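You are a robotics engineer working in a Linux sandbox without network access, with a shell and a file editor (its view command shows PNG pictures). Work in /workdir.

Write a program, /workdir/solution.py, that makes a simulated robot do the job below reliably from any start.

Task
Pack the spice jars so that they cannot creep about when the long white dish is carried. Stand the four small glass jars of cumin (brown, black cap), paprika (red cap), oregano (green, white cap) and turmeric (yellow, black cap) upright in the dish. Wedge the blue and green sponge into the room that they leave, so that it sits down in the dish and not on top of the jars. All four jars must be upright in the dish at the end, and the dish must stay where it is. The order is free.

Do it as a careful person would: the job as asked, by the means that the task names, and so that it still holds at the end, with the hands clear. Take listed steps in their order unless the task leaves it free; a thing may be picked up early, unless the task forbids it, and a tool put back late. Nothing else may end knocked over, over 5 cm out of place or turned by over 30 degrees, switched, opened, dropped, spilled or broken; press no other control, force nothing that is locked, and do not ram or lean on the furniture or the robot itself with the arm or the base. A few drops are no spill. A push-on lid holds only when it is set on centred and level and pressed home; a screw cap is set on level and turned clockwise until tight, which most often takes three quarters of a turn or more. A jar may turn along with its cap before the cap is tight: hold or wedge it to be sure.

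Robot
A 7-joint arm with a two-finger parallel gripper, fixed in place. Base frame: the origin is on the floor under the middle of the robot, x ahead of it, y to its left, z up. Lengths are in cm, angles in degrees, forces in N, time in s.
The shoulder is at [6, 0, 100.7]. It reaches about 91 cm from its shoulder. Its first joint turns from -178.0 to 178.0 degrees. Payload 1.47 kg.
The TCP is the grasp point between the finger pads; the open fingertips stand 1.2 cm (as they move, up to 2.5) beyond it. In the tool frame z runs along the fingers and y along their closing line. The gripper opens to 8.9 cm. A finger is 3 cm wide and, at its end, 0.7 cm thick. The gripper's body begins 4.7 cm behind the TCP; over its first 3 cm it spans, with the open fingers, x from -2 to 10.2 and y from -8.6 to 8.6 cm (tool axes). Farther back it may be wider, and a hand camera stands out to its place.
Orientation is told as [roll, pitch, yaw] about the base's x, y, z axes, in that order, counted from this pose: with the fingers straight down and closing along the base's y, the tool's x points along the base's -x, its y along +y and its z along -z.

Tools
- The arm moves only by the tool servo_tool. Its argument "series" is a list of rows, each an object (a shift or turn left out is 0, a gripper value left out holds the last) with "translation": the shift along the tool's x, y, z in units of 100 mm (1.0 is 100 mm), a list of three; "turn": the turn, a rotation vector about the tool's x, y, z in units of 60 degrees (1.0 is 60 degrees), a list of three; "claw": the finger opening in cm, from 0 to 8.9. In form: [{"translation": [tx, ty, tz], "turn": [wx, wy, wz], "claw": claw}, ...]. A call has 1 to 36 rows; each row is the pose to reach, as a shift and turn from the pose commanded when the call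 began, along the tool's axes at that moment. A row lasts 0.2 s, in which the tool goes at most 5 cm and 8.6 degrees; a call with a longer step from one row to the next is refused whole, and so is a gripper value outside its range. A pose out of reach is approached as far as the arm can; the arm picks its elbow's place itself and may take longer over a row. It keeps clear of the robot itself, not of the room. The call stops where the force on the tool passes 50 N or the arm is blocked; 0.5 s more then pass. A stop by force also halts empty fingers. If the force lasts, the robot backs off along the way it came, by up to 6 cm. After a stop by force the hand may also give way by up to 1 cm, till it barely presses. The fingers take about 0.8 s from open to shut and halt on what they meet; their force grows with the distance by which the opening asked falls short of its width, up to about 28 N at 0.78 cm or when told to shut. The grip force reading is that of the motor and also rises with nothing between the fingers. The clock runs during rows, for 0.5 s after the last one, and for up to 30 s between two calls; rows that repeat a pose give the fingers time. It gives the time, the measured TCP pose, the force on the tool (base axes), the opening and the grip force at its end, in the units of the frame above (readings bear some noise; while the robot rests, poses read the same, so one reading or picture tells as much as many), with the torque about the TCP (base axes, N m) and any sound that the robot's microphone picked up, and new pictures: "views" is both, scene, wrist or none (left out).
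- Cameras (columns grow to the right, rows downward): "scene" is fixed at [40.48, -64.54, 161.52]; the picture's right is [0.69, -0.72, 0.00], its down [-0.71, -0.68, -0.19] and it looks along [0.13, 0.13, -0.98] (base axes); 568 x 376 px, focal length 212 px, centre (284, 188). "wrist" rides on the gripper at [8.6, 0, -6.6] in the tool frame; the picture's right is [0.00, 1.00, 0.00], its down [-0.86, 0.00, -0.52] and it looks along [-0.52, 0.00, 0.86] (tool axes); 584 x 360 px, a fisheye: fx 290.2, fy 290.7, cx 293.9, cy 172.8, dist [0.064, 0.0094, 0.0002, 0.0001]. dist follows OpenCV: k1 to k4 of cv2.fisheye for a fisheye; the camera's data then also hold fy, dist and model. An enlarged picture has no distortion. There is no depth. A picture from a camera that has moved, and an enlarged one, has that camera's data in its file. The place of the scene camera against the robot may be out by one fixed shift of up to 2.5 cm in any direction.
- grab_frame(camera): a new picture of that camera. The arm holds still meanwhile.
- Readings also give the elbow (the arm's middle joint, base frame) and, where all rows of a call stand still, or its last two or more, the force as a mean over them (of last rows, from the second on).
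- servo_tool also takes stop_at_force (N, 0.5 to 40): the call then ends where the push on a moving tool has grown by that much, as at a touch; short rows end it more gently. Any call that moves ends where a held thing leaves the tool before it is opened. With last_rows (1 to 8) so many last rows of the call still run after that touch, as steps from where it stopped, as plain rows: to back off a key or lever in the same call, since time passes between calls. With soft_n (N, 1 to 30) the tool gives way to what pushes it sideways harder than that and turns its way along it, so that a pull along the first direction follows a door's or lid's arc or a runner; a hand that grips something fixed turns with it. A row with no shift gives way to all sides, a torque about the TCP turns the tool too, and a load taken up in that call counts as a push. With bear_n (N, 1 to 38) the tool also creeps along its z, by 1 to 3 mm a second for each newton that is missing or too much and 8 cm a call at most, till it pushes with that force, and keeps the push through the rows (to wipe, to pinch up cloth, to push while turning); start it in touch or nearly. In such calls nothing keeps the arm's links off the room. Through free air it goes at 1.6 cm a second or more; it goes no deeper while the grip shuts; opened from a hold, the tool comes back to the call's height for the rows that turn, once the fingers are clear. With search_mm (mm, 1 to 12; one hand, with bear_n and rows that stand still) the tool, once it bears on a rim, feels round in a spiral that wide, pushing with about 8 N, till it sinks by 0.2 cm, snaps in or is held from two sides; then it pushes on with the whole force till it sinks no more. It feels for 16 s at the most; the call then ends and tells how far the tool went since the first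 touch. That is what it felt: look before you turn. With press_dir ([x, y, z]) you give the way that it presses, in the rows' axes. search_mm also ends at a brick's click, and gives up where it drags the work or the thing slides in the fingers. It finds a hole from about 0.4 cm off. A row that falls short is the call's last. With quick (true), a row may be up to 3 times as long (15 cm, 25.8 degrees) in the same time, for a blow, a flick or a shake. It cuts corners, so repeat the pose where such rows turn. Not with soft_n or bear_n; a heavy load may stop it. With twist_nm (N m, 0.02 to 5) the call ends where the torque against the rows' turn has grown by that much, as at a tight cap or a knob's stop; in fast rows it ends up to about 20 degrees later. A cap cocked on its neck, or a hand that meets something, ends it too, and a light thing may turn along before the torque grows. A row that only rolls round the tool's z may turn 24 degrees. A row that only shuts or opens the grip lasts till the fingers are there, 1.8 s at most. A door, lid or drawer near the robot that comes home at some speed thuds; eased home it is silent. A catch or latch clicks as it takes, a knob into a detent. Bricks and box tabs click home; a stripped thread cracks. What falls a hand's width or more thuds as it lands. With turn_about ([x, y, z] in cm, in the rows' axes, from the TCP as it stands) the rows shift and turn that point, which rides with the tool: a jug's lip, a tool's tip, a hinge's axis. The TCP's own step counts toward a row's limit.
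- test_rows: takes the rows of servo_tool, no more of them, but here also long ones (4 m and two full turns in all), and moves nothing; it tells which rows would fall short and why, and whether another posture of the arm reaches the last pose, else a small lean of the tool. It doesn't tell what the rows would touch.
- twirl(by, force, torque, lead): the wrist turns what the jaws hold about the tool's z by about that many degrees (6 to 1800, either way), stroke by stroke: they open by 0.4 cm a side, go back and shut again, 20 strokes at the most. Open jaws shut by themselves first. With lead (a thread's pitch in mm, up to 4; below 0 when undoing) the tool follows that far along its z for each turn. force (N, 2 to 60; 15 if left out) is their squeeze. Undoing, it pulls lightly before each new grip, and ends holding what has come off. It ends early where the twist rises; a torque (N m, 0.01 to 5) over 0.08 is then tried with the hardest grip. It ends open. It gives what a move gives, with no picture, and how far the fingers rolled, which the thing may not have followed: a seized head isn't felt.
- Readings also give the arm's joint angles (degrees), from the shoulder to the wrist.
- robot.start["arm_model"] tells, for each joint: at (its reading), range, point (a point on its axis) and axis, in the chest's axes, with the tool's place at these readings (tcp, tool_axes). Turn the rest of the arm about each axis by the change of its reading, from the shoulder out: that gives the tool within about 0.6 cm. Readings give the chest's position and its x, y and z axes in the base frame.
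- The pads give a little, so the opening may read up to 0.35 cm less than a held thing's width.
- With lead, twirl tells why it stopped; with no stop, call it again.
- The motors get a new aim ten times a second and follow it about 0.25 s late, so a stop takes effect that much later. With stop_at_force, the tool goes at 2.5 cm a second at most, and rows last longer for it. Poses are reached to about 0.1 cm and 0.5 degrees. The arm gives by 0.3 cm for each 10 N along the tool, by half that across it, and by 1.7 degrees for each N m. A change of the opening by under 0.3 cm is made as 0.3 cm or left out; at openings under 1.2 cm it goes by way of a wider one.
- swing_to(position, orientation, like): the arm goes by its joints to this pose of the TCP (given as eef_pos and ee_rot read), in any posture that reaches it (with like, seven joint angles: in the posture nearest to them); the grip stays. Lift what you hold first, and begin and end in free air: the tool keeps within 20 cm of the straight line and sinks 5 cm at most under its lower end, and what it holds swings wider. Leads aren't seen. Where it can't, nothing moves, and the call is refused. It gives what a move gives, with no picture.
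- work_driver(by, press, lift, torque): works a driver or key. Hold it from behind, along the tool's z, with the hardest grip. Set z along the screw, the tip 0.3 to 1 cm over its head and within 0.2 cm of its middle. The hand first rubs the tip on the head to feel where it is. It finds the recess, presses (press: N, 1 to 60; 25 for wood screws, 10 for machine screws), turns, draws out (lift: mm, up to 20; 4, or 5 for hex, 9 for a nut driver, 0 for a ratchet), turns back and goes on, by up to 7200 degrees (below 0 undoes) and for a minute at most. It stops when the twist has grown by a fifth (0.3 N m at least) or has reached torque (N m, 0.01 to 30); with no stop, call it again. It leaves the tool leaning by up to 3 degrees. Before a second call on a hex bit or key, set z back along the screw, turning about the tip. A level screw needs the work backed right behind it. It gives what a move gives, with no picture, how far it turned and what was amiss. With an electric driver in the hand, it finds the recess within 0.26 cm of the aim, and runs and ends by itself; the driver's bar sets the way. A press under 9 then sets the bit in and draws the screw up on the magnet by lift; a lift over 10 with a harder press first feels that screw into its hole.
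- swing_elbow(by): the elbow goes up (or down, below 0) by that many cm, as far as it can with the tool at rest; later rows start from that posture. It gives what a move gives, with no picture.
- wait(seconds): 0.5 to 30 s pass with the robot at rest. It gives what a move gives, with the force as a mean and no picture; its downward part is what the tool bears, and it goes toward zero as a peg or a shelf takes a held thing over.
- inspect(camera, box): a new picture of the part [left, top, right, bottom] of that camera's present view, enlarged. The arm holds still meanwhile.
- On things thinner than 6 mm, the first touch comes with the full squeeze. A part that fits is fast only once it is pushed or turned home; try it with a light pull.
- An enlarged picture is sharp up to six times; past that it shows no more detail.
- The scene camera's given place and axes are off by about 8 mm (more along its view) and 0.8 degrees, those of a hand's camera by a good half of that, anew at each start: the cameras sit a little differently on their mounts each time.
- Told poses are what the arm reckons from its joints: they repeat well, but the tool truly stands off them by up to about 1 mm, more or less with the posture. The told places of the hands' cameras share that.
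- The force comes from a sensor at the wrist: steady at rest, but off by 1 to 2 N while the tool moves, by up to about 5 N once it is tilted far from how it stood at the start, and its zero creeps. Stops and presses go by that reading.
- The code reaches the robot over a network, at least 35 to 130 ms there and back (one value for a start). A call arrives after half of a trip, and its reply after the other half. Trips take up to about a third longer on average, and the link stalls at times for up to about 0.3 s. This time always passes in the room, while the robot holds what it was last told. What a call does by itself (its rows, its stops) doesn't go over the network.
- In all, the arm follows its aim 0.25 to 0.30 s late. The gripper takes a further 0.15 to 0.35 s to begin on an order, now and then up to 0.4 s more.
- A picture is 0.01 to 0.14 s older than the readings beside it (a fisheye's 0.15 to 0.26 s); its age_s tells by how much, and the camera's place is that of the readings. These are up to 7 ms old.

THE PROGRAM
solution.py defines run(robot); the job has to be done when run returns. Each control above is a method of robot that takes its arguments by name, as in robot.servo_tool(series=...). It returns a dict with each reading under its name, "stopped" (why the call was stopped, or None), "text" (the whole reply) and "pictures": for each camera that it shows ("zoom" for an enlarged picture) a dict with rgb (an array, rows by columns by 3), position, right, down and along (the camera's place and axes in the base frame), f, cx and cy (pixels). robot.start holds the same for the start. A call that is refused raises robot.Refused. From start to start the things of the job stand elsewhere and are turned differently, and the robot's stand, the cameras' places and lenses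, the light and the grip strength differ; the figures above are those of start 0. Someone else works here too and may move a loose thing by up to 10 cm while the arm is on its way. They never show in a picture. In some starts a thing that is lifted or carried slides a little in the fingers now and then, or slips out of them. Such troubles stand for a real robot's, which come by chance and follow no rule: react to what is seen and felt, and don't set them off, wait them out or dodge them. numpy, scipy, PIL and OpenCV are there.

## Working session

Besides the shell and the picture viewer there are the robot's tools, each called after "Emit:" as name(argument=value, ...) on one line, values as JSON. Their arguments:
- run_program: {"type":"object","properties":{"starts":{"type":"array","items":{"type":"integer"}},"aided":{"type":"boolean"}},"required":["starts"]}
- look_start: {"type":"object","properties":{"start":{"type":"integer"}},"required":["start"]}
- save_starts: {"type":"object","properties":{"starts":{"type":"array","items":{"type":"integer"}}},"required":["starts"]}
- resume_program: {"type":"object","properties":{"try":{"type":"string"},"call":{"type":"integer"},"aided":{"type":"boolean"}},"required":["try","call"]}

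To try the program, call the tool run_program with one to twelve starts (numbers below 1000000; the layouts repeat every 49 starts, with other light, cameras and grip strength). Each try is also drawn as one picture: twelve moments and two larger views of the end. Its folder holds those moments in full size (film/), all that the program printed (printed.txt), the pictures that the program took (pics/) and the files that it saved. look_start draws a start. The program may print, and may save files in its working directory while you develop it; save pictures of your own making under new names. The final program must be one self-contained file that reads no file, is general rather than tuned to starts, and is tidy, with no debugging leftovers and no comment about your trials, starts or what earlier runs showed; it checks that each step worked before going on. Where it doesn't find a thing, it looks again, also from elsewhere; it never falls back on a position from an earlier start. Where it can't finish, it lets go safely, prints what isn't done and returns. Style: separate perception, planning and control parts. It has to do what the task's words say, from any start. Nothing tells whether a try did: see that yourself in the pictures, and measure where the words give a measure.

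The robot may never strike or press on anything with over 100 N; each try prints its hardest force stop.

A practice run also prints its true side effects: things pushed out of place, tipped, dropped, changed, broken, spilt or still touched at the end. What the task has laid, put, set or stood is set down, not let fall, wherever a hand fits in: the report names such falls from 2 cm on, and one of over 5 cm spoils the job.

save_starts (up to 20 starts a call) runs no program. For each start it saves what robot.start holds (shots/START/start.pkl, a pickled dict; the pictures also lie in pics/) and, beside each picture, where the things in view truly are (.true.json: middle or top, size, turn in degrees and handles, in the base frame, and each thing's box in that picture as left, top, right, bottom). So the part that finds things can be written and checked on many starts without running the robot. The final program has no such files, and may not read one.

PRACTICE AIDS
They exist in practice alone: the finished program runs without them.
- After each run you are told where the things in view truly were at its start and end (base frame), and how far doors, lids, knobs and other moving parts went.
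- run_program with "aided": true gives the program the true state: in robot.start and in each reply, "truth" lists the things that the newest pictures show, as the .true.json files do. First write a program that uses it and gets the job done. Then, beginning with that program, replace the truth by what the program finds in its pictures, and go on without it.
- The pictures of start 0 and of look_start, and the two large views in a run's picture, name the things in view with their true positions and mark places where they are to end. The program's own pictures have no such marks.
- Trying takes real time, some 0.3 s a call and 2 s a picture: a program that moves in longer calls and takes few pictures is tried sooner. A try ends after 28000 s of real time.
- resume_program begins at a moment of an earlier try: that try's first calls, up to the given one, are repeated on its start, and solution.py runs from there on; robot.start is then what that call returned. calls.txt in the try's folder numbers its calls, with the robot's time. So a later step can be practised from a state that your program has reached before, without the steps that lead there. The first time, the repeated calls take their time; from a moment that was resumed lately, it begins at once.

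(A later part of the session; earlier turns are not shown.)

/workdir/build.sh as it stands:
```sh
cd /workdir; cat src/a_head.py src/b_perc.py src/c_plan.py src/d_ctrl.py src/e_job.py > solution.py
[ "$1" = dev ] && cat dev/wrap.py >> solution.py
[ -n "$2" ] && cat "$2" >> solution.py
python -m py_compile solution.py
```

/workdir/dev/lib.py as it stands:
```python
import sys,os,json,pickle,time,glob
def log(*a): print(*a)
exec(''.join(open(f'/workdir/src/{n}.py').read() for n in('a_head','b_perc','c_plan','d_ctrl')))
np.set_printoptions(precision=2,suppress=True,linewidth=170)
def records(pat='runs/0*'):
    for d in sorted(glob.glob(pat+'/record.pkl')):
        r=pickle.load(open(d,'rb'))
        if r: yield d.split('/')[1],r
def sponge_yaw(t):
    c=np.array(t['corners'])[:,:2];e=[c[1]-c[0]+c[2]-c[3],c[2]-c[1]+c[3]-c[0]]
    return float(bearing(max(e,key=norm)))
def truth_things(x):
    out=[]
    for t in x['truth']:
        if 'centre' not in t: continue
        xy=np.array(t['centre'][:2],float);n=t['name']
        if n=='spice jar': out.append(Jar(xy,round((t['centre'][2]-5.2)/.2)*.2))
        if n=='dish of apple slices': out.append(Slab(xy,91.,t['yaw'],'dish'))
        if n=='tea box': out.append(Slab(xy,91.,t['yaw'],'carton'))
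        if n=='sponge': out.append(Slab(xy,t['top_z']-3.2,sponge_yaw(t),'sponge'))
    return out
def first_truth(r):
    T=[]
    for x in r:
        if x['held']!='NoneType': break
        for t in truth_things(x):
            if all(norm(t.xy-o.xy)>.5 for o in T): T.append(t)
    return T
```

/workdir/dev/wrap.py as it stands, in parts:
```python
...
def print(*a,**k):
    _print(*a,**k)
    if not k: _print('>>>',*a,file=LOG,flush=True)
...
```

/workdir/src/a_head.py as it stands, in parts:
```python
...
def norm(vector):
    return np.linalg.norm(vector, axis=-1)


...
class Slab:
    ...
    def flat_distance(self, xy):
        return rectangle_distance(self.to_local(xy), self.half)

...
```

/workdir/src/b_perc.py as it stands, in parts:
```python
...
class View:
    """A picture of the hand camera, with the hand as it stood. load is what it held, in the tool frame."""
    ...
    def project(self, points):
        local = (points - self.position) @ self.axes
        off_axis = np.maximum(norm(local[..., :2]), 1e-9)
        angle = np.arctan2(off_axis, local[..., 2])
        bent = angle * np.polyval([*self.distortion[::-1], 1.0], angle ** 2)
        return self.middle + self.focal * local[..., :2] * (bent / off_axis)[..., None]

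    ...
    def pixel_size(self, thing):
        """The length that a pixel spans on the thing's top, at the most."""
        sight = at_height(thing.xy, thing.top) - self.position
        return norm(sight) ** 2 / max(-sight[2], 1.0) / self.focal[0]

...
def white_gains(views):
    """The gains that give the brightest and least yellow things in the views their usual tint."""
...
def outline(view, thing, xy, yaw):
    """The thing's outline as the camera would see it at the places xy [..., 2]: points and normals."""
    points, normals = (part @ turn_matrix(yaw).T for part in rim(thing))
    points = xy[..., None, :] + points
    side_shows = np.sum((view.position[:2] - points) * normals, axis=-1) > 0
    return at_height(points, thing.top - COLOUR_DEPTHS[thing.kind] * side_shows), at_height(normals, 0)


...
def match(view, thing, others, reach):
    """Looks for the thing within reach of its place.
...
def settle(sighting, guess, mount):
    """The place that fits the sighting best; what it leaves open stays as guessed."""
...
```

```bash
cd /workdir && sed -n 418,900p solution.py | awk '/^# Planning/{exit} {print}'; cat dev/wrap.py; cat tmp/mont.py tmp/show.py
```

```text
def worst_side(thing, contrast, usable):
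    """How well the side shows that shows least; a side of which little is in view has the benefit of the doubt."""
    sides = np.round(bearing(rim(thing)[1]) / 90) % 4 == np.arange(4)[:, None]
    return np.min((sides @ (contrast * usable) + 1) / (sides @ usable + 1))


def outline_score(thing, contrast, usable):
    """How well an outline shows, from 0 to 1: every side that is in view has to."""
    return (contrast @ usable / max(usable.sum(), 1) + worst_side(thing, contrast, usable)) / 2


def lacks_side(view, thing, others):
    """Whether a stretch of one of the thing's sides is in view and is not even roughly where it should be."""
    places = thing.xy + kernel_grid(0.5, 0.25).reshape(-1, 2)
    contrast, usable = edge_contrasts(view, thing, places, thing.yaw, max(1.5 * view.pixel_size(thing), 0.2))
    unhidden = view.unhidden(outline(view, thing, thing.xy, thing.yaw)[0], others)
    return worst_side(thing, contrast.max(axis=0), usable.min(axis=0) * unhidden) < 0.3


@dataclass
class Sighting:
    """Rays (camera frame) to the edge of a thing, and how far under its top they meet it."""
    view: View
    thing: object
    rays: np.ndarray
    depths: np.ndarray
    spread: float

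    def misfit(self, mount, xy, yaw, top):
        """By how much the rays miss the outline of the thing at that place, in units of their spread."""
        position, axes = self.view.camera(mount)
        rays = self.rays @ axes.T
        local = position[:2] + rays[:, :2] * ((top - self.depths - position[2]) / rays[:, 2])[:, None] - xy
        if self.thing.kind == "jar":
            return (norm(local) - CAP_RADIUS) / self.spread
        half = self.thing.half + EDGE_GROWTHS[self.thing.kind]
        return rectangle_distance(local @ turn_matrix(yaw), half) / self.spread


def trace(view, thing, guess, wanted):
    """Finds the edge exactly, near the outline of the guess."""
    points, normals = outline(view, thing, guess.xy, guess.yaw)
    pixel = view.pixel_size(thing)
    offsets = np.linspace(-1, 1, 17) * max(2.5 * pixel, 0.3)
    colours, free = view.sample(points[:, None] + offsets[:, None] * normals[:, None], view.image, view.free)
    change = colours[:, 10:14].mean(axis=1) - colours[:, 3:7].mean(axis=1)
    slope = np.gradient(np.sum(colours * change[:, None], axis=-1), axis=1)
    peak = np.maximum(slope - 0.6 * slope.max(axis=1, keepdims=True), 0)
    good = wanted & (free.min(axis=1) > 0.9) & (norm(change) > 10) & (np.abs(np.argmax(slope, axis=1) - 8) < 7)
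    if thing.kind == "dish":
        good &= np.sum((view.position - points) * normals, axis=1) < 0.3 * (view.position[2] - thing.top)
    edge = points[good] + normals[good] * (peak[good] @ offsets / peak[good].sum(axis=1))[:, None]
    return Sighting(view, thing, (edge - view.position) @ view.axes, thing.top - edge[:, 2], 0.03 + 0.4 * pixel)


def match(view, thing, others, reach):
    """Looks for the thing within reach of its place.

    Gives the share of its outline that shows (None if too little is in view), the thing as found
    and the sighting.
    """
    wanted = view.unhidden(outline(view, thing, thing.xy, thing.yaw)[0], others)
    band = max(1.5 * view.pixel_size(thing), 0.15)
    in_view = edge_contrasts(view, thing, thing.xy[None], thing.yaw, band)[1] * wanted
    if in_view.mean() < (0.4 if thing.kind == "dish" else 0.6):
        return None, thing, None
    guess = thing
    while reach > 0.5 * band:
        steps = np.linspace(-reach, reach, 7)
        shifts = np.stack(np.meshgrid(steps, steps), axis=-1).reshape(-1, 2)
        turns = [0.0] if thing.kind == "jar" else np.degrees(steps / norm(thing.half))
        tries = [edge_contrasts(view, thing, guess.xy + shifts, guess.yaw + turn, max(band, reach / 3))
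                 for turn in turns]
        contrast, usable = np.stack(tries, axis=1)
        shares = (contrast * usable) @ wanted / np.maximum(usable @ wanted, 0.3 * len(wanted))
        turn, place = np.unravel_index(np.argmax(shares - 0.02 * norm(shifts)), shares.shape)
        guess, reach = replace(thing, xy=guess.xy + shifts[place], yaw=guess.yaw + turns[turn]), reach / 3
    contrast, usable = edge_contrasts(view, thing, guess.xy[None], guess.yaw, band)
    return outline_score(thing, contrast[0], usable[0] * wanted), guess, trace(view, thing, guess, wanted)


def settle(sighting, guess, mount):
    """The place that fits the sighting best; what it leaves open stays as guessed."""
    def misfit(change):
        errors = sighting.misfit(mount, guess.xy + change[:2], guess.yaw + 6 * change[2], guess.top)
        return np.append(errors, change / 0.4)
    change = least_squares(misfit, np.zeros(3), loss="cauchy").x
    return replace(guess, xy=guess.xy + change[:2], yaw=guess.yaw + 6 * change[2])


def fit_mount(sightings, mount, table_z, table_doubt):
    """Fits the camera's mount, the table's height and the places of the things to all sightings at once."""
    things = list({id(sighting.thing): sighting.thing for sighting in sightings}.values())

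    def misfit(values):
        places = values[7:].reshape(-1, 3)
        errors = [values[:6] / MOUNT_DOUBT, [(values[6] - table_z) / table_doubt], places[:, 2] / 10]
        for sighting in sightings:
            thing, (x, y, turn) = sighting.thing, places[things.index(sighting.thing)]
            error = sighting.misfit(values[:6], np.array([x, y]), thing.yaw + turn, thing.top + values[6] - table_z)
            errors.append(np.sign(error) * np.sqrt(np.log1p(error ** 2) * 4 / len(error)))
        return np.concatenate(errors)

    start = np.concatenate([mount, [table_z], *[[*thing.xy, 0.0] for thing in things]])
    values = least_squares(misfit, start, x_scale="jac", ftol=1e-4, max_nfev=40).x
    places = {thing: (place[:2], thing.yaw + place[2]) for thing, place in zip(things, values[7:].reshape(-1, 3))}
    return values[:6], values[6], places


def plan_grid(spacing):
    """Places [row, column, xy] that cover the arm's reach."""
    return np.stack(np.meshgrid(np.arange(-50, 100, spacing), np.arange(-96, 96, spacing)), axis=-1)


def kernel_grid(extent, spacing):
    steps = np.arange(-np.ceil(extent / spacing), np.ceil(extent / spacing) + 1) * spacing
    return np.stack(np.meshgrid(steps, steps), axis=-1)


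def mean_over(image, mask):
    return cv2.filter2D(image, -1, (mask / mask.sum()).astype(np.float32), borderType=cv2.BORDER_CONSTANT)


def peaks(response, least, apart, count):
    """Indices of the highest local maxima."""
    found = np.argwhere((response > least) & (response == ndimage.maximum_filter(response, apart)))
    return [tuple(index) for index in found[np.argsort(-response[tuple(found.T)])][:count]]


def cap_candidates(view, top):
    """Places at that height where an even patch of a cap's colour has an edge all round it."""
    grid, rings = plan_grid(0.25), norm(kernel_grid(2.5, 0.25))
    slopes = np.hypot(*[norm(np.gradient(view.tone, axis=axis)) for axis in (0, 1)])
    edges, coloured = view.sample(at_height(grid, top), ramp(slopes, 0.03, 0.16), view.colours["cap"] * view.free)
    response = mean_over(edges, np.abs(rings - CAP_RADIUS) < 0.2) - mean_over(edges, rings < 1.1)
    response *= (mean_over(coloured, rings < 1.3) > 0.6) & (np.abs(radius(grid) - 52) < 38)
    return [grid[index] for index in peaks(response, 0.3, 9, 16)]


def slab_candidates(views, kind, base):
    """Slabs of that kind, where the views together show a patch of its colour and size."""
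    grid, model = plan_grid(0.5), Slab(np.zeros(2), base, 0.0, kind)
    columns = at_height(grid, model.top - np.array([0.1, 0.9])[:, None, None] * COLOUR_DEPTHS[kind])
    seen = [np.min(view.sample(columns, view.colours[COLOURS[kind]], view.free), axis=1) for view in views]
    votes = sum(free * (2 * colour - 1) for colour, free in seen) / np.maximum(sum(free for _, free in seen), 1)
    yaws, responses = np.arange(0, 180, 6.0), []
    for yaw in yaws:
        distance = replace(model, yaw=yaw).flat_distance(kernel_grid(norm(model.half) + 2, 0.5))
        responses.append(mean_over(votes, distance < 0) - mean_over(votes, (distance > 0) & (distance < 1.5)))
    response = np.max(responses, axis=0) * (np.abs(radius(grid) - 58) < 42)
    best_yaws = yaws[np.argmax(responses, axis=0)]
    return [replace(model, xy=grid[index], yaw=best_yaws[index]) for index in peaks(response, 0.4, 9, 4)]


def on_table(view, thing):
    """Whether the table shows around the thing."""
    points, normals = (part @ turn_matrix(thing.yaw).T for part in rim(thing))
    around = at_height(thing.xy + points + np.array([2.0, 4.5, 7.0])[:, None, None] * normals, thing.base)
    table, free = view.sample(around, view.colours["table"], view.free)
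    return np.sum(table * free) > 0.22 * free.sum()


def weigh(views, thing, others, reach):
    """How strongly the views speak for the thing (or against, below 0), and where it fits them best."""
    evidence, best, finest = 0.0, thing, np.inf
    for view in views:
        if view.resolves(thing):
            score, guess, _ = match(view, thing, others, reach)
            if score is not None:
                score *= on_table(view, guess)
                evidence += score - SEEN
                if score > SEEN and view.pixel_size(thing) < finest:
                    best, finest = guess, view.pixel_size(thing)
    return evidence, best


def best_supported(views, candidates, others, count, reach):
    """Up to that many of the candidates that the views bear out and that leave each other room."""
    if len(others) > 2:
        middle = np.median([other.xy for other in others], axis=0)
        candidates = [thing for thing in candidates if norm(thing.xy - middle) < MAX_SCATTER]
    weighed, found = [weigh(views, thing, others, reach) for thing in candidates], []
    for evidence, thing in sorted(weighed, key=lambda pair: -pair[0]):
        solid = [other for other in others + found if other.kind != "dish" and thing.kind != "dish"]
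        clear = all(other.distance(at_height(thing.xy, other.base)) > 1.3 for other in solid)
        if evidence > 0.12 and clear and len(found) < count:
            found.append(thing)
    return found


def find_jars(views, base, others, count, reach):
    candidates = []
    for view in views:
        for xy in cap_candidates(view, base + JAR_HEIGHT):
            if all(norm(xy - other.xy) > 1.2 for other in candidates + others if other.kind == "jar"):
                evidence, jar = weigh([view], Jar(xy, base), others, 0.5)
                if evidence > 0:
                    candidates.append(jar)
    return best_supported(views, candidates, others, count, reach)


class Eyes:
    """Keeps the world model true to the pictures."""

    def __init__(self):
        self.world = World()
        self.mount, self.gains = np.zeros(6), np.ones(3)
        self.calibrated = False
        self.views = []         # those taken since the table last changed
        self.unchecked = []     # things whose places a close view has yet to bear out
        self.doubts = []        # (thing, camera place) of views that did not show a thing
        self.upset = False      # whether the newest view showed something not to be where it was thought

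    def see(self, reading, load=None, focus=None):
        """Takes in a picture. load is what the hand holds; focus is a thing that must show well."""
        self.views = self.views[-MAX_VIEWS:] + [View(reading, self.mount, self.gains, load)]
        self.upset = False
        if self.calibrated:
            for thing in sorted(self.world.things(), key=lambda thing: -thing.top):
                self.track(self.views[-1], thing, thing is focus)

    def track(self, view, thing, in_focus):
        """Sharpens the thing's place by the view. What a passing glance contradicts is only doubted."""
        coarseness = view.pixel_size(thing) / COARSEST_PIXELS[thing.kind]
        steepness = (view.position[2] - thing.top) / max(norm(view.position[:2] - thing.xy), 1.0)
        if coarseness > 0.6 or steepness < 0.7:
            return
        others = self.world.things(without=[thing])
        score, guess, sighting = match(view, thing, others, 1.2)
        if thing.kind == "dish" and lacks_side(view, guess, others):
            score = 0.0
        if score is None:
            return
        found = settle(sighting, guess, self.mount) if score > SEEN else thing
        moved = norm(found.footprint() - thing.footprint()).max() > 0.6 + coarseness
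        sought = in_focus or thing in self.unchecked
        if score > SEEN and (sought or not moved):
            quality = ramp(coarseness, 0.5, 0.15) * ramp(score, SEEN, 0.85) * ramp(steepness, 1.0, 2.0)
            gain = 1.0 if sought else 0.0 if view.loaded else quality
            thing.xy, thing.yaw = thing.xy + gain * (found.xy - thing.xy), thing.yaw + gain * (found.yaw - thing.yaw)
            thing.base = self.world.support_z(thing)
            self.upset |= moved
            if thing in self.unchecked and coarseness < 0.45 and not moved:
                self.unchecked.remove(thing)
        elif moved or score < (SEEN if in_focus else ABSENT):
            self.doubt(thing, view)

    def doubt(self, thing, view):
        """Calls for a close look, unless one has already settled what a view from there seemed to say."""
        if not any(other is thing and norm(place - view.position) < 2 for other, place in self.doubts):
            self.doubts.append((thing, view.position))
            self.question(thing)
            self.upset = True

    def shows_lying(self, reading, thing):
        """False if the picture has the thing's place in view, and the thing is not down on its support there."""
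        view = View(reading, self.mount, self.gains)
        scores = [match(view, replace(thing, base=thing.base + lift), [], 1.5)[0] for lift in (-0.3, 0.0, 0.3)]
        return any(score is None or score > SEEN for score in scores)

    def expect(self, places):
        """The things have been pushed to these places, which a view has yet to bear out."""
        for thing, xy in places.items():
            thing.xy = xy
            self.question(thing)

    def question(self, thing):
        if thing not in self.unchecked:
            self.unchecked.append(thing)

    def add(self, thing):
        self.world.add(thing)
        self.question(thing)

    def drop(self, thing, views_kept=0):
        """The thing is no longer where it was, so older views mislead."""
        self.world.remove(thing)
        self.unchecked = [other for other in self.unchecked if other is not thing]
        self.views = self.views[len(self.views) - views_kept:]

    def missing(self):
        """The names of the job's things whose places are not known."""
        return (["a jar"] * (len(self.world.jars) < JAR_COUNT) + ["the dish"] * (self.world.dish is None)
                + ["the sponge"] * (self.world.sponge is None))

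    def find(self):
        """Searches the views for whatever is not in the world model, tall things first."""
        world, views, reach = self.world, self.views, 0.8 if self.calibrated else 1.2
        if len(world.jars) < JAR_COUNT:
            for jar in find_jars(views, world.table_z, world.things(), JAR_COUNT - len(world.jars), reach):
                self.add(jar)
        for kind in ("carton", "sponge", "dish"):
            if getattr(world, kind) is None:
                candidates = [weigh(views, slab, world.things(), 1.5 + SLAB_SIZES[kind][1] / 3)[1]
                              for slab in slab_candidates(views, kind, world.table_z)]
                for slab in best_supported(views, candidates, world.things(), 1, reach):
                    self.add(slab)

    def balance(self):
        """Works out the colour cast from the views so far."""
        self.gains = white_gains(self.views)
        for view in self.views:
            view.develop(self.gains)

    def calibrate(self):
        """Works out from the views so far how the camera sits on the hand and how high the table is."""
        world = self.world
        for reach, table_doubt in ((2.0, 1.0), (0.6, 0.01)):
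            matches = [match(view, thing, world.things(without=[thing]), reach)
                       for view in self.views for thing in world.things() if view.resolves(thing)]
            sightings = [sighting for score, _, sighting in matches
                         if score and score > SEEN and len(sighting.rays) > 8]
            self.mount, table_z, places = fit_mount(sightings, self.mount, world.table_z, table_doubt)
            if abs(table_z - world.table_z) > 0.7:      # less than that the pictures cannot tell
                world.table_z = table_z
            for thing in world.things():
                thing.xy, thing.yaw = places.get(thing, (thing.xy, thing.yaw))
                thing.base = world.support_z(thing)
            for view in self.views:
                view.remount(self.mount)
        self.calibrated = True

# =============================================================================


# ---- dev wrapper -------------------------------------------------------------
import pickle, time, traceback
np.set_printoptions(precision=2, suppress=True, linewidth=200)
LOG = open('dev.log', 'w'); REC = []
def log(*a): print(*a, file=LOG, flush=True)
def _syaw(t):
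    c=np.array(t['corners'])[:,:2];e=[c[1]-c[0]+c[2]-c[3],c[2]-c[1]+c[3]-c[0]]
    return float(bearing(max(e,key=norm)))
_KIND={'spice jar':'jar','dish of apple slices':'dish','tea box':'carton','sponge':'sponge'}
def _errs(w,truth):
    o=[]
    for t in w.things():
        c=[u for u in truth if 'centre' in u and _KIND.get(u['name'])==t.kind]
        if not c: continue
        u=min(c,key=lambda u:norm(np.array(u['centre'][:2])-t.xy));d=norm(np.array(u['centre'][:2])-t.xy)
        if t.kind=='jar' and d>3.5: continue
        o.append(f"{t.kind[0]}{d:.2f}"+('' if t.kind=='jar' else f"/{wrap((_syaw(u) if t.kind=='sponge' else u['yaw'])-t.yaw,180):.1f}")+(f"T{u['tilt']}" if t.kind=='jar' and u.get('tilt',0)>3 else ''))
    return ' '.join(o)
class _Proxy:
    def __init__(s,r): s._r=r;s.n=0
    def __getattr__(s,k):
        v=getattr(s._r,k)
        if k in('start','Refused'): return v
        def f(**kw):
            try: r=v(**kw)
            except s._r.Refused as e: log('REFUSED',k,str(e)[:200]);raise
            s.n+=1
            log(f"  #{s.n} t{r['clock']:.0f} {k[:5]} n{len(kw.get('series',[]))} p{r['eef_pos']} g{r['finger_gap']} gf{r['finger_force']} F{r['ft_force']} e{r['elbow'][2]:.0f} j{[round(a) for a in r['joint angles'][:3]]}",(r['stopped'] or '')[:110],r.get('sound') or r.get('sounds') or '')
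            return r
        return f
_see=Eyes.see
def _see2(s,reading,load=None,focus=None):
    t0=time.process_time();s._sc=[]
    _see(s,reading,load,focus)
    REC.append({**{k:reading.get(k) for k in('pictures','truth','eef_pos','ee_rot','finger_gap','clock','joint angles','ft_force')},'held':'NoneType' if load is None else 'x','load':load,'calibrated':s.calibrated})
    tr=reading.get('truth') or []
    log(f'see {len(REC)-1}',_errs(s.world,tr),'| unch',[t.kind[0] for t in s.unchecked],'UPSET'*bool(s.upset),' '.join(s._sc),f'{time.process_time()-t0:.1f}s')
    if load is not None:
        pos,ax=measured_frame(reading)
        for u in tr:
            if 'centre' in u and u['name'] in('spice jar','sponge') and norm(np.array(u['centre'])-pos)<4.3:
                log('   INHAND',u['name'],(np.array(u['centre'])-pos)@ax,'dz',round(u['centre'][2]-pos[2],2),'tilt',u.get('tilt'),round(wrap(_syaw(u)-bearing(ax[:,1])-90,180),1) if u['name']=='sponge' else '')
Eyes.see=_see2
_track=Eyes.track;_match=match
def _track2(s,view,thing,least):
    global match
    def m(*a):
        r=_match(*a)
        if r[0] is not None: s._sc.append(f'{thing.kind[0]}:{r[0]:.2f}')
        return r
    match=m
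    try: _track(s,view,thing,least)
    finally: match=_match
Eyes.track=_track2
def _after(cls,name,fn):
    old=getattr(cls,name)
    def new(s,*a,**k):
        r=old(s,*a,**k);fn(s,r,*a);return r
    setattr(cls,name,new)
_after(Eyes,'find',lambda s,r:log('FIND',[(t.kind,t.xy.round(1).tolist()) for t in s.world.things()]))
_after(Eyes,'calibrate',lambda s,r:log('CAL',s.mount[:3],np.degrees(s.mount[3:]),round(s.world.table_z,2),_errs(s.world,[u for x in REC for u in x['truth'] or []])))
_after(Eyes,'drop',lambda s,r,t,*a:log('drop',t.kind,t.xy))
_next=next_transfer
def next_transfer(w,l):
    t0=time.process_time();t=_next(w,l)
    log('==',t.purpose,t.thing.kind,t.pick.grip.round(1),'->',t.put.path[-1].round(1),f'cost {t.cost:.1f} {time.process_time()-t0:.1f}s');return t
_wedged=is_wedged
def is_wedged(w,l,p):
    r=_wedged(w,l,p)
    log('STATE',[l.to_local(w.dish,j.xy).round(2).tolist() for j in w.jars if w.dish.flat_distance(j.xy)<0],'dish',w.dish.xy,round(w.dish.yaw,1),
        (l.to_local(w.dish,w.sponge.xy),round(wrap(w.sponge.yaw-w.dish.yaw,180),1),np.sort([w.sponge.flat_distance(j.xy)-JAR_RADIUS for j in w.jars])[:2]) if w.dish.flat_distance(w.sponge.xy)<0 else '',r);return r
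_print=print
def print(*a,**k):
    _print(*a,**k)
    if not k: _print('>>>',*a,file=LOG,flush=True)
_run=run
def run(robot):
    try: _run(_Proxy(robot))
    except Exception: log(traceback.format_exc());raise
    finally: pickle.dump(REC,open('record.pkl','wb'))
import sys,cv2,numpy as np
out,cols,w=sys.argv[1],int(sys.argv[2]),int(sys.argv[3])
ims=[cv2.imread(f) for f in sys.argv[4:]]
ims=[cv2.resize(i,(w,int(round(i.shape[0]*w/i.shape[1]))),interpolation=cv2.INTER_AREA if i.shape[1]>w else cv2.INTER_CUBIC) for i in ims]
for i,f in zip(ims,sys.argv[4:]): cv2.putText(i,f.split('/')[-1][:-4],(3,14),0,0.45,(0,255,255),1)
rows=[]
for k in range(0,len(ims),cols):
    r=ims[k:k+cols];h=max(i.shape[0] for i in r)
    r=[np.pad(i,((0,h-i.shape[0]),(0,0),(0,0))) for i in r]
    r=np.hstack(r);rows.append(np.pad(r,((0,0),(0,cols*w-r.shape[1]),(0,0))))
cv2.imwrite(out,np.vstack(rows))
# show.py run:idx ... draws true outlines with scores
exec(open('dev/lib.py').read())
def mount_of(n):
    l=[l for l in open(f'runs/{n}/dev.log') if l.startswith('CAL')][0]
    m=np.array([float(a) for a in l.replace('[',' ').replace(']',' ').split()[1:7]]);m[3:]=np.radians(m[3:]);return m
ims=[]
for a in sys.argv[1:]:
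    n,i=a.split(':');r=pickle.load(open(f'runs/{n}/record.pkl','rb'));m=mount_of(n)
    g=white_gains([View(x,m,np.ones(3)) for x in r[:5]]);x=r[int(i)];v=View(x,m,g,x['load'])
    T=truth_things(x);im=np.clip(x['pictures']['wrist']['rgb']*g*1.3,0,255).astype(np.uint8)
    for t in T:
        sc,gs,_=match(v,t,[o for o in T if o is not t],1.2)
        if sc is None: continue
        c,u=edge_contrasts(v,t,gs.xy[None],gs.yaw,max(1.5*v.pixel_size(t),.15))
        P=v.project(outline(v,t,gs.xy,gs.yaw)[0])
        for p,cc,uu in zip(P,c[0],u[0]): cv2.circle(im,tuple(p.astype(int)),1,(255*(1-float(cc)),255*float(cc),0) if uu>.5 else (0,0,255),-1)
        cv2.putText(im,f'{sc:.2f}',tuple(P.mean(0).astype(int)),0,.45,(255,255,0))
    ims.append(im)
if len(ims)%2: ims.append(0*im)
cv2.imwrite('tmp/m.png',np.vstack([np.hstack(ims[k:k+2]) for k in range(0,len(ims),2)])[...,::-1])
```

```bash
cd /workdir && P=runs/025_start236/pics && python tmp/mont.py tmp/m.png 3 584 $P/141_wrist.png $P/142_wrist.png $P/147_wrist.png $P/148_wrist.png $P/155_wrist.png $P/159_wrist.png $P/161_wrist.png $P/162_wrist.png $P/163_wrist.png && cat $P/163_wrist.json | head -c 900; cat dev/lib.py; cat dev/brief.py; cat dev/edit.py
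```

```text
{"position": [75.16, 20.87, 118.16], "right": [0.9554, -0.2951, 0.0005], "down": [-0.2898, -0.9383, -0.1884], "along": [0.0561, 0.1798, -0.9822], "f": 290.2, "cx": 293.9, "cy": 172.8, "fy": 290.7, "dist": [0.064, 0.0094, 0.0002, 0.0001], "model": "fisheye", "age_s": 0.198}import sys,os,json,pickle,time,glob
def log(*a): print(*a)
exec(''.join(open(f'/workdir/src/{n}.py').read() for n in('a_head','b_perc','c_plan','d_ctrl')))
np.set_printoptions(precision=2,suppress=True,linewidth=170)
def records(pat='runs/0*'):
    for d in sorted(glob.glob(pat+'/record.pkl')):
        r=pickle.load(open(d,'rb'))
        if r: yield d.split('/')[1],r
def sponge_yaw(t):
    c=np.array(t['corners'])[:,:2];e=[c[1]-c[0]+c[2]-c[3],c[2]-c[1]+c[3]-c[0]]
    return float(bearing(max(e,key=norm)))
def truth_things(x):
    out=[]
    for t in x['truth']:
        if 'centre' not in t: continue
        xy=np.array(t['centre'][:2],float);n=t['name']
        if n=='spice jar': out.append(Jar(xy,round((t['centre'][2]-5.2)/.2)*.2))
        if n=='dish of apple slices': out.append(Slab(xy,91.,t['yaw'],'dish'))
        if n=='tea box': out.append(Slab(xy,91.,t['yaw'],'carton'))
        if n=='sponge': out.append(Slab(xy,t['top_z']-3.2,sponge_yaw(t),'sponge'))
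    return out
def first_truth(r):
    T=[]
    for x in r:
        if x['held']!='NoneType': break
        for t in truth_things(x):
            if all(norm(t.xy-o.xy)>.5 for o in T): T.append(t)
    return T
import sys,glob,re
for d in sorted(glob.glob('runs/'+sys.argv[1]+'*')):
    L=open(d+'/dev.log').read().splitlines()
    ev=[]
    for l in L:
        if l.startswith('=='): p=l.split();ev.append(p[1][0]+p[2][0].upper())
        elif l.startswith('>>> FAULT'): ev.append('[F]')
        elif l.startswith('>>>'): ev.append('['+l[4:60].split(';')[0].split(':')[0 if 'Done' in l else 1].strip()+']')
        elif 'UPSET' in l: ev.append('U')
        elif l.startswith('FIND'): ev.append('F')
        elif ' swing ' in l: ev.append('~')
        elif 'REFUSED' in l or 'Traceback' in l: ev.append(l[:80])
        elif l.startswith('  #') and re.search(r'thud|crack|click|fell|blocked|passed',l): ev.append('<'+l.split()[0]+l.split(']')[-1][:60]+'>')
    st=[l for l in L if l.startswith('STATE')][-1:]
    el=min(int(m.group(1)) for l in L for m in [re.search(r' e(\d+) j',l)] if m)
    j=max(abs(int(m.group(1))) for l in L for m in [re.search(r' j\[-?\d+, -?\d+, (-?\d+)\]',l)] if m)
    err=max([float(x) for l in L[[i for i,l in enumerate(L) if l.startswith('STATE')][0]:] if l.startswith('see') for x in re.findall(r' [jd](\d+\.\d+)',l.split('|')[0])] or [0]) if st else -1
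    print(d[5:],' '.join(ev),f'| elbow {el} j3 {j} maxerr {err}',re.sub(r'np.float64|array','',st[0].split('dish')[1])[20:] if st else '')
def sub(f,a,b):
    f={'a':'src/a_head.py','b':'src/b_perc.py','c':'src/c_plan.py','d':'src/d_ctrl.py','e':'src/e_job.py','w':'dev/wrap.py'}.get(f,f)
    s=open(f).read(); assert s.count(a)==1,(f,a,s.count(a)); open(f,'w').write(s.replace(a,b))
```

View /workdir/tmp/m.png

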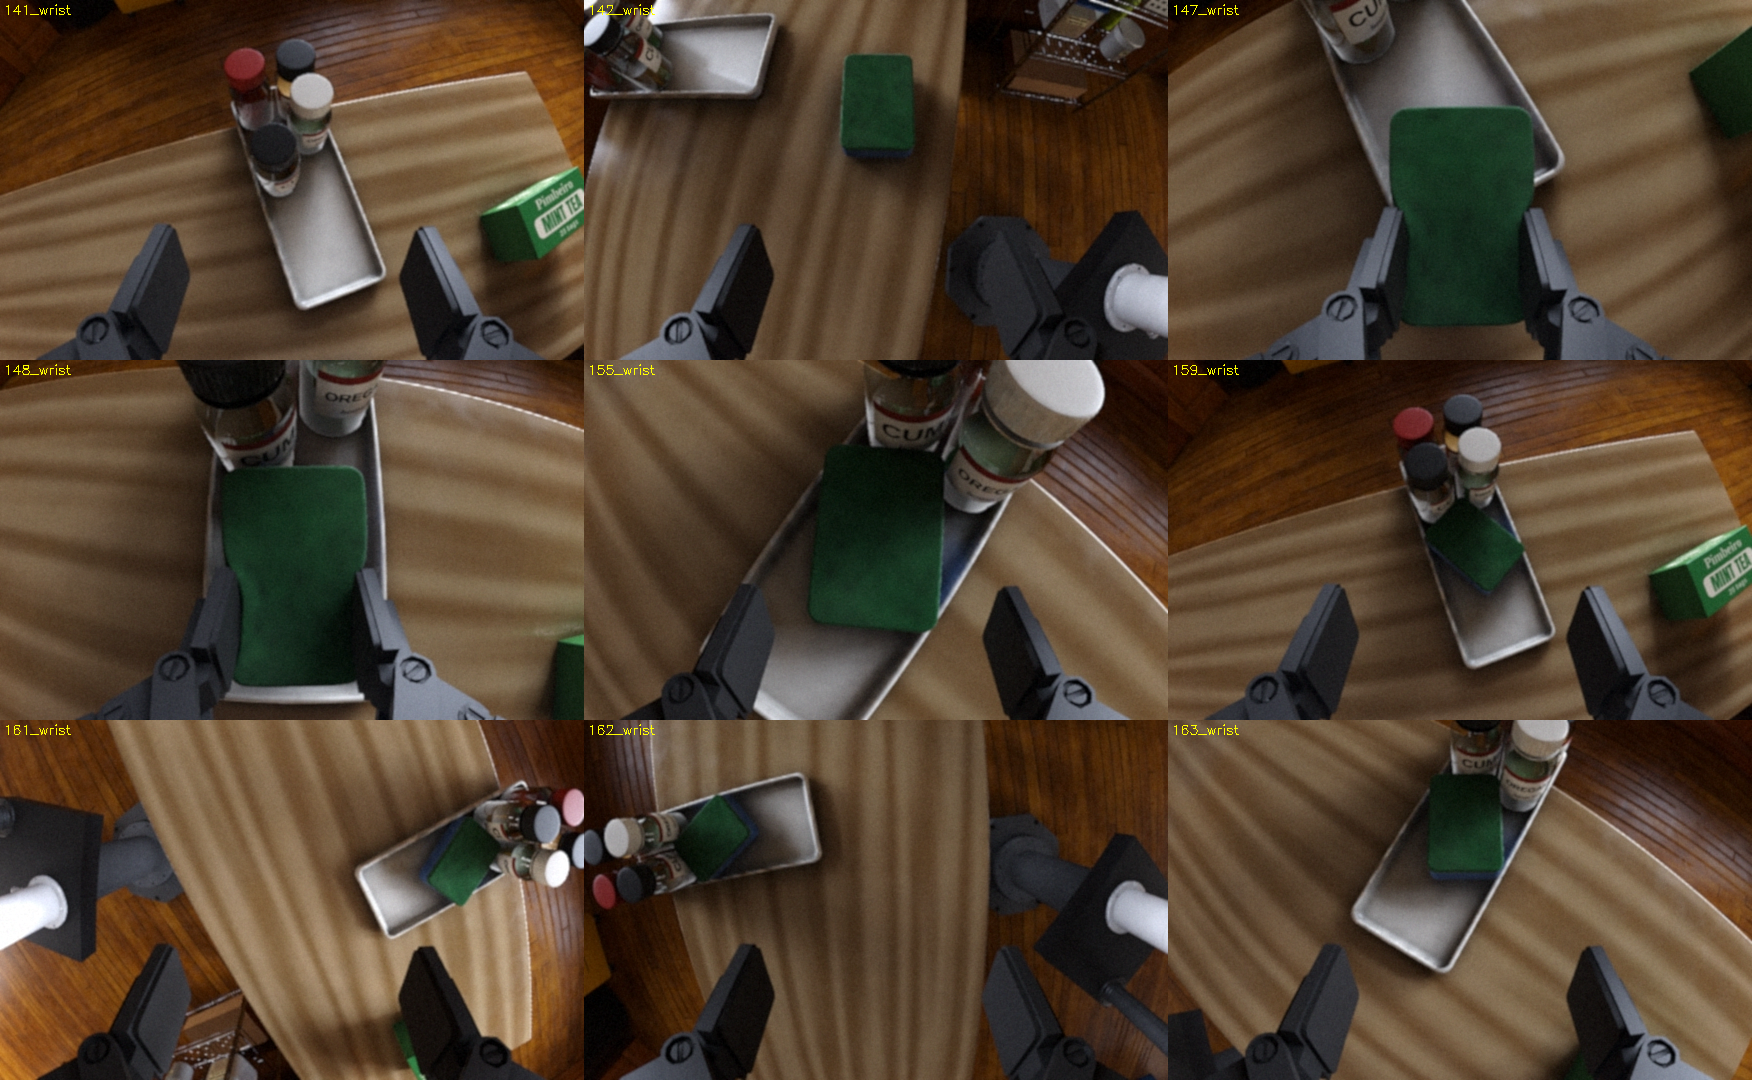

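```bash
cd /workdir && cp solution.py tmp/solution_v2.py && sh build.sh dev
```

```text
(no output)
```

Emit:
run_program(starts=[236,285,187], aided=true)

```text
start 236: the program ran to its end; ended at 302 s after 129 calls; force stops 0; side effects: none; picture: runs/026_start236/film.png
truly, at the start (base frame, cm): spice jar middle [55.1, 63.0, 96.2], turned 131.0 degrees; slice dish top [78.8, 31.6, 91.4], turned -136.0 degrees; spice jar middle [80.7, 18.0, 96.2], turned -45.0 degrees; spice jar middle [47.4, 44.8, 96.2], turned 43.0 degrees; spice jar middle [70.3, 11.1, 96.2], turned -42.0 degrees; sponge middle [56.5, 17.9, 92.6]; dish of apple slices middle [78.8, 31.6, 91.8], turned -136.0 degrees; lid middle [47.4, 44.8, 100.8], turned 43.0 degrees; lid middle [70.3, 11.1, 100.8], turned -42.0 degrees; lid middle [80.7, 18.0, 100.8], turned -45.0 degrees
truly, at the end (base frame, cm): spice jar middle [84.9, 40.7, 96.6], turned 127.0 degrees; slice dish top [78.9, 31.7, 91.4], turned -136.0 degrees; spice jar middle [88.2, 37.2, 96.6], turned -31.0 degrees; spice jar middle [81.4, 37.7, 96.6], turned 11.0 degrees; spice jar middle [84.9, 34.0, 96.6], turned -9.0 degrees; sponge middle [78.4, 31.3, 93.0]; dish of apple slices middle [78.9, 31.7, 91.8], turned -136.0 degrees; lid middle [81.4, 37.7, 101.2], turned 11.0 degrees; lid middle [84.9, 34.0, 101.2], turned -9.0 degrees; lid middle [84.9, 40.7, 101.2], turned 127.0 degrees; lid middle [88.2, 37.2, 101.2], turned -31.0 degrees; tea box middle [86.9, 2.4, 94.8], turned -45.0 degrees
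Moving the jar: something is not where it was; trying anew.
Done: the four jars stand in the dish and the sponge is wedged in behind them.

start 285: the program ran to its end; ended at 308 s after 131 calls; force stops 0; side effects: none; picture: runs/026_start285/film.png
truly, at the start (base frame, cm): spice jar middle [55.1, 63.0, 96.2], turned 131.0 degrees; slice dish top [78.8, 31.6, 91.4], turned -136.0 degrees; spice jar middle [80.7, 18.0, 96.2], turned -45.0 degrees; spice jar middle [47.4, 44.8, 96.2], turned 43.0 degrees; spice jar middle [70.3, 11.1, 96.2], turned -42.0 degrees; sponge middle [56.5, 17.9, 92.6]; dish of apple slices middle [78.8, 31.6, 91.8], turned -136.0 degrees; lid middle [47.4, 44.8, 100.8], turned 43.0 degrees; lid middle [70.3, 11.1, 100.8], turned -42.0 degrees
truly, at the end (base frame, cm): spice jar middle [84.5, 40.8, 96.6], turned 127.0 degrees; slice dish top [78.7, 31.6, 91.4], turned -136.0 degrees; spice jar middle [88.1, 37.1, 96.6], turned -33.0 degrees; spice jar middle [81.2, 37.7, 96.6], turned 7.0 degrees; spice jar middle [84.4, 34.4, 96.6], turned -21.0 degrees; sponge middle [78.0, 31.1, 93.0]; dish of apple slices middle [78.7, 31.6, 91.8], turned -136.0 degrees; lid middle [81.2, 37.7, 101.2], turned 7.0 degrees; lid middle [84.4, 34.4, 101.2], turned -21.0 degrees; lid middle [84.5, 40.8, 101.2], turned 127.0 degrees; lid middle [88.0, 37.1, 101.2], turned -33.0 degrees; tea box middle [86.9, 2.4, 94.8], turned -45.0 degrees
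Done: the four jars stand in the dish and the sponge is wedged in behind them.

start 187: the program ran to its end; ended at 293 s after 127 calls; force stops 0; side effects: none; picture: runs/026_start187/film.png
truly, at the start (base frame, cm): spice jar middle [55.1, 63.0, 96.2], turned 131.0 degrees; slice dish top [78.8, 31.6, 91.4], turned -136.0 degrees; spice jar middle [80.7, 18.0, 96.2], turned -45.0 degrees; spice jar middle [47.4, 44.8, 96.2], turned 43.0 degrees; spice jar middle [70.3, 11.1, 96.2], turned -42.0 degrees; sponge middle [56.5, 17.9, 92.6]; dish of apple slices middle [78.8, 31.6, 91.8], turned -136.0 degrees; lid middle [47.4, 44.8, 100.8], turned 43.0 degrees; lid middle [70.3, 11.1, 100.8], turned -42.0 degrees
truly, at the end (base frame, cm): spice jar middle [84.8, 40.9, 96.6], turned 126.0 degrees; slice dish top [78.9, 31.8, 91.4], turned -136.0 degrees; spice jar middle [88.0, 37.5, 96.6], turned -29.0 degrees; spice jar middle [81.5, 37.8, 96.6], turned 3.0 degrees; spice jar middle [84.9, 34.1, 96.6], turned -14.0 degrees; sponge middle [78.5, 31.4, 93.0]; dish of apple slices middle [78.9, 31.8, 91.8], turned -136.0 degrees; lid middle [81.5, 37.8, 101.2], turned 3.0 degrees; lid middle [84.9, 34.1, 101.2], turned -14.0 degrees; lid middle [84.8, 40.9, 101.2], turned 126.0 degrees; lid middle [88.0, 37.5, 101.2], turned -29.0 degrees; tea box middle [86.9, 2.4, 94.8], turned -45.0 degrees
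Done: the four jars stand in the dish and the sponge is wedged in behind them.
```

```bash
cd /workdir && for s in 236 285 187; do echo == $s; grep -v '^  #' runs/026_start$s/dev.log | sed -n '/^CAL/p'; grep -v '^  #' runs/026_start$s/dev.log | tail -16 | cut -c1-230; done; grep -n -B3 -A6 UPSET runs/026_start236/dev.log | cut -c1-200
```

```text
== 236
CAL [0.02 0.23 0.16] [-0.43 -0.1  -0.45] 91.0 j0.17 j0.12 j0.18 j0.16 d0.21/0.1 s0.12/0.1 c0.12/0.7
see 39 j0.17 j0.43 j0.27 d0.15/-0.0 s0.15/-0.1 c0.22/0.6 | unch []  j:0.75 j:1.00 0.0s
   INHAND spice jar [-1.07  0.    2.18] dz -2.42 tilt 0 
see 40 j0.16 j0.43 j0.21 j0.35 d0.08/-0.0 s0.15/-0.1 c0.22/0.6 | unch []  j:0.78 j:0.64 j:0.95 j:0.82 c:1.00 d:0.96 0.1s
STATE [[-10.44, -2.29], [-9.8, 2.79], [-5.09, 2.48], [-1.42, -2.63]] dish [78.96 31.64] 44.0  False
== wedge sponge [ 54.9  19.1  95.2 319.   42. ] -> [ 78.1  29.3  95.6 437.5  42. ] cost 9.4 0.2s
see 41 j0.16 j0.43 j0.21 j0.35 d0.08/-0.0 s0.21/0.4 | unch []  s:1.00 d:0.83 0.0s
drop sponge [56.3  17.94]
see 42 j0.16 j0.43 j0.21 j0.35 d0.08/-0.0 c0.22/0.6 | unch []   0.0s
   INHAND sponge [-0.31 -0.08  3.9 ] dz -3.11 tilt None 1.0
see 43 j0.16 j0.43 j0.21 j0.35 d0.08/-0.0 c0.22/0.6 | unch []   0.0s
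   INHAND sponge [-0.31 -0.12  3.94] dz -3.14 tilt None 1.3
see 44 j0.18 j0.88 j0.09 j0.14 d0.08/-0.0 s0.11/0.8 c0.22/0.6 | unch []  j:0.72 j:0.70 j:1.00 j:0.72 c:0.99 s:1.00 d:0.93 0.1s
see 45 j0.18 j0.88 j0.09 j0.14 d0.06/-0.1 s0.12/0.8 c0.22/0.6 | unch []  j:0.86 j:0.97 s:1.00 d:0.98 0.1s
see 46 j0.18 j0.88 j0.09 j0.14 d0.06/-0.1 s0.13/0.1 c0.22/0.6 | unch []  j:0.82 j:1.00 j:0.90 s:0.98 d:0.92 0.1s
STATE [[-10.45, -2.21], [-11.27, 2.87], [-5.87, 2.55], [-5.81, -2.6]] dish [78.95 31.67] 44.1 (array([ 0.74, -0.03]), np.float64(29.0), array([-0.14, -0.12])) True
>>> Done: the four jars stand in the dish and the sponge is wedged in behind them.
== 285
CAL [-0.04  0.69 -0.61] [ 0.5  -0.09  0.06] 91.0 j0.14 j0.12 j0.22 d0.10/0.2 s0.18/0.3 c0.18/0.7
see 40 j0.27 j0.42 j0.33 d0.11/-0.0 s0.22/0.5 c0.15/0.9 | unch []  j:0.67 j:1.00 0.0s
   INHAND spice jar [-1.01 -0.16  2.18] dz -2.39 tilt 0 
see 41 j0.27 j0.42 j0.27 j0.22 d0.04/0.0 s0.22/0.5 c0.15/0.9 | unch []  j:0.49 j:0.44 j:1.00 j:0.77 c:1.00 d:1.00 0.1s
STATE [[-10.33, -2.64], [-9.74, 2.66], [-5.25, 2.4], [-1.58, -2.51]] dish [78.69 31.56] 44.0  False
== wedge sponge [ 54.8  19.2  95.2 318.3  42. ] -> [ 77.9  29.2  95.6 437.5  42. ] cost 9.3 0.3s
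see 42 j0.27 j0.42 j0.27 j0.22 d0.04/0.0 s0.26/0.7 | unch []  s:1.00 d:1.00 0.0s
drop sponge [56.27 18.03]
see 43 j0.27 j0.42 j0.27 j0.22 d0.04/0.0 c0.15/0.9 | unch []   0.0s
   INHAND sponge [-0.23 -0.25  4.1 ] dz -3.2 tilt None 1.2
see 44 j0.27 j0.42 j0.27 j0.22 d0.04/0.0 c0.15/0.9 | unch []   0.0s
   INHAND sponge [-0.16 -0.27  4.12] dz -3.16 tilt None 1.3
see 45 j0.13 j0.19 j0.17 j0.20 d0.02/-0.1 s0.10/0.0 c0.15/0.9 | unch []  j:0.67 j:0.56 j:1.00 j:0.91 c:1.00 s:1.00 d:0.99 0.1s
see 46 j0.13 j0.19 j0.17 j0.20 d0.02/-0.1 s0.08/0.1 c0.15/0.9 | unch []  j:0.68 j:1.00 j:0.93 s:1.00 d:1.00 0.1s
see 47 j0.13 j0.19 j0.17 j0.20 d0.08/-0.1 s0.07/-0.1 c0.15/0.9 | unch []  j:0.81 j:0.73 j:1.00 j:1.00 s:1.00 d:1.00 0.1s
STATE [[-10.37, -2.54], [-10.31, 2.61], [-5.8, 1.98], [-5.77, -2.57]] dish [78.74 31.67] 44.1 (array([ 0.99, -0.1 ]), np.float64(29.1), array([-0.48,  0.01])) True
>>> Done: the four jars stand in the dish and the sponge is wedged in behind them.
== 187
CAL [0.35 0.35 0.01] [-0.43 -0.45  0.36] 91.0 j0.08 j0.18 j0.16 j0.15 d0.11/-0.1 s0.18/0.2 c0.14/0.3
see 37 j0.09 j0.08 j0.08 d0.15/0.0 s0.16/-0.6 c0.03/0.9 | unch []  j:0.66 j:0.80 j:1.00 0.0s
   INHAND spice jar [-1.33  0.    2.  ] dz -2.4 tilt 0 
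see 38 j0.08 j0.08 j0.05 j0.25 d0.16/0.0 s0.16/-0.6 c0.03/0.9 | unch []  j:0.72 j:0.80 j:1.00 j:0.84 c:1.00 d:0.94 0.1s
STATE [[-10.59, -2.45], [-10.36, 2.2], [-5.85, 2.47], [-2.67, -2.52]] dish [78.88 31.86] 44.0  False
== wedge sponge [ 54.9  19.3  95.2 319.5  42. ] -> [ 78.1  29.5  95.6 437.5  42. ] cost 9.4 0.2s
see 39 j0.08 j0.08 j0.05 j0.25 d0.16/0.0 s0.24/0.3 | unch []  s:1.00 d:0.81 0.0s
drop sponge [56.33 18.07]
see 40 j0.08 j0.08 j0.05 j0.25 d0.16/0.0 c0.03/0.9 | unch []   0.0s
   INHAND sponge [-0.31 -0.02  3.98] dz -3.17 tilt None 1.3
see 41 j0.08 j0.08 j0.05 j0.25 d0.16/0.0 c0.03/0.9 | unch []   0.0s
   INHAND sponge [-0.35 -0.08  4.02] dz -3.22 tilt None 1.9
see 42 j0.14 j0.11 j0.17 j0.06 d0.09/-0.1 s0.10/0.2 c0.03/0.9 | unch []  j:0.73 j:0.78 j:1.00 j:0.83 c:1.00 s:1.00 d:1.00 0.1s
see 43 j0.14 j0.11 j0.17 j0.06 d0.10/-0.1 s0.10/0.2 c0.03/0.9 | unch []  j:0.91 j:1.00 s:1.00 d:1.00 0.1s
see 44 j0.14 j0.11 j0.17 j0.06 d0.08/-0.1 s0.09/0.2 c0.03/0.9 | unch []  j:0.80 j:0.99 j:0.94 s:1.00 d:0.84 0.1s
STATE [[-10.61, -2.48], [-10.5, 2.21], [-5.96, 2.44], [-6.06, -2.46]] dish [78.87 31.88] 44.1 (array([ 0.59, -0.01]), np.float64(29.5), array([-0.24, -0.11])) True
>>> Done: the four jars stand in the dish and the sponge is wedged in behind them.
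43-STATE [] dish [78.92 31.51] 44.1  False
44-== pack jar [55.1 62.8 98.6 32.  60. ] -> [84.7 40.6 99.  27.3 60. ] cost 10.8 0.3s
45-  #23 t77 servo n14 p[42.02, 54.65, 107.47] g7.6 gf0.1 F[-0.9, -0.8, 0.5] e129 j[55, 8, 4]  
46:see 16 j0.10 j0.18 j0.23 j0.19 d0.15/-0.1 s0.15/-0.1 | unch ['j'] UPSET j:0.39 0.0s
47->>> Moving the jar: something is not where it was; trying anew.
48-  #24 t78 servo n1 p[42.03, 54.65, 107.49] g7.6 gf0.1 F[-0.9, -0.8, 0.4] e129 j[55, 8, 4]  
49-  #25 t79 servo n6 p[48.95, 54.89, 119.54] g8.89 gf0.2 F[-1.0, -0.4, 0.6] e128 j[37, 13, 17]  
50-see 17 j0.10 j0.18 j0.23 j0.24 d0.15/-0.1 s0.15/-0.1 | unch []  j:0.87 0.0s
51-STATE [] dish [78.92 31.51] 44.1  False
52-== pack jar [54.9 62.8 98.6 32.1 60. ] -> [84.7 40.6 99.  27.3 60. ] cost 10.8 0.3s
```

```bash
cd /workdir && cat > tmp/zoomfit.py <<'E'
# zoomfit.py run:idx ... : jars, true outline (green) and traced edge (red), fitted outline (blue)
exec(open('dev/lib.py').read())
def mount_of(n):
    l=[l for l in open(f'runs/{n}/dev.log') if l.startswith('CAL')][0]
    m=np.array([float(a) for a in l.replace('[',' ').replace(']',' ').split()[1:7]]);m[3:]=np.radians(m[3:]);return m
ims=[];K=7
for a in sys.argv[1:]:
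    n,i=a.split(':');r=pickle.load(open(f'runs/{n}/record.pkl','rb'));m=mount_of(n)
    g=white_gains([View(x,m,np.ones(3)) for x in r[:5]]);x=r[int(i)];v=View(x,m,g,x['load'])
    T=truth_things(x);im=np.clip(x['pictures']['wrist']['rgb']*g*1.6,0,255).astype(np.uint8)
    im=cv2.resize(im,None,fx=K,fy=K,interpolation=cv2.INTER_CUBIC)
    J=[t for t in T if t.kind=='jar' and any(d.kind=='dish' and d.flat_distance(t.xy)<0 for d in T)]
    C=[]
    for t in J:
        O=[o for o in T if o is not t]
        sc,gs,si=match(v,t,O,1.2)
        P=v.project(outline(v,t,t.xy,0)[0]);C.append(P.mean(0))
        for p in P: cv2.circle(im,tuple(((p+.5)*K).astype(int)),1,(0,255,0),-1)
        if sc is None: continue
        f=settle(si,gs,m)
        for p in v.project(si.rays@v.axes.T+v.position): cv2.circle(im,tuple(((p+.5)*K).astype(int)),2,(255,0,0),-1)
        for p in v.project(outline(v,t,gs.xy,0)[0]): cv2.circle(im,tuple(((p+.5)*K).astype(int)),1,(0,200,255),-1)
        print(a,t.xy,f'score {sc:.2f} guess',gs.xy-t.xy,'settled',f.xy-t.xy,'rays',len(si.rays),'pix',round(v.pixel_size(t),3),'steep',round((v.position[2]-t.top)/norm(v.position[:2]-t.xy),2))
    c=np.mean(C,0).astype(int);im=np.pad(im,((70*K,70*K),(70*K,70*K),(0,0)))
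    ims.append(im[(c[1]+5)*K:(c[1]+135)*K,(c[0]+5)*K:(c[0]+135)*K])
if len(ims)%2: ims.append(0*ims[0])
cv2.imwrite('tmp/m.png',np.vstack([np.hstack(ims[k:k+2]) for k in range(0,len(ims),2)])[...,::-1])
E
python tmp/zoomfit.py 026_start236:44 026_start285:45
```

```text
026_start236:44 [84.9 40.7] score 0.82 guess [ 0.18 -0.18] settled [ 0.03 -0.17] rays 22 pix 0.13 steep 1.21
026_start236:44 [88.2 37.2] score 0.63 guess [0.8  0.27] settled [0.81 0.31] rays 13 pix 0.135 steep 1.15
026_start236:44 [81.4 37.7] score 0.73 guess [ 0.04 -0.04] settled [-0.01 -0.14] rays 30 pix 0.107 steep 1.61
026_start236:44 [84.9 34. ] score 1.00 guess [ 0.   -0.27] settled [ 0.05 -0.08] rays 32 pix 0.112 steep 1.47
026_start285:45 [84.5 40.8] score 0.72 guess [ 0.13 -0.04] settled [-0.08 -0.09] rays 24 pix 0.133 steep 1.21
026_start285:45 [88.1 37.1] score 0.43 guess [-0.04  0.22] settled [-0.16 -0.04] rays 18 pix 0.14 steep 1.14
026_start285:45 [81.2 37.7] score 0.88 guess [-0.09 -0.13] settled [-0.1  -0.19] rays 27 pix 0.111 steep 1.58
026_start285:45 [84.4 34.4] score 1.00 guess [-0.13 -0.13] settled [-0.11 -0.12] rays 36 pix 0.116 steep 1.46
```

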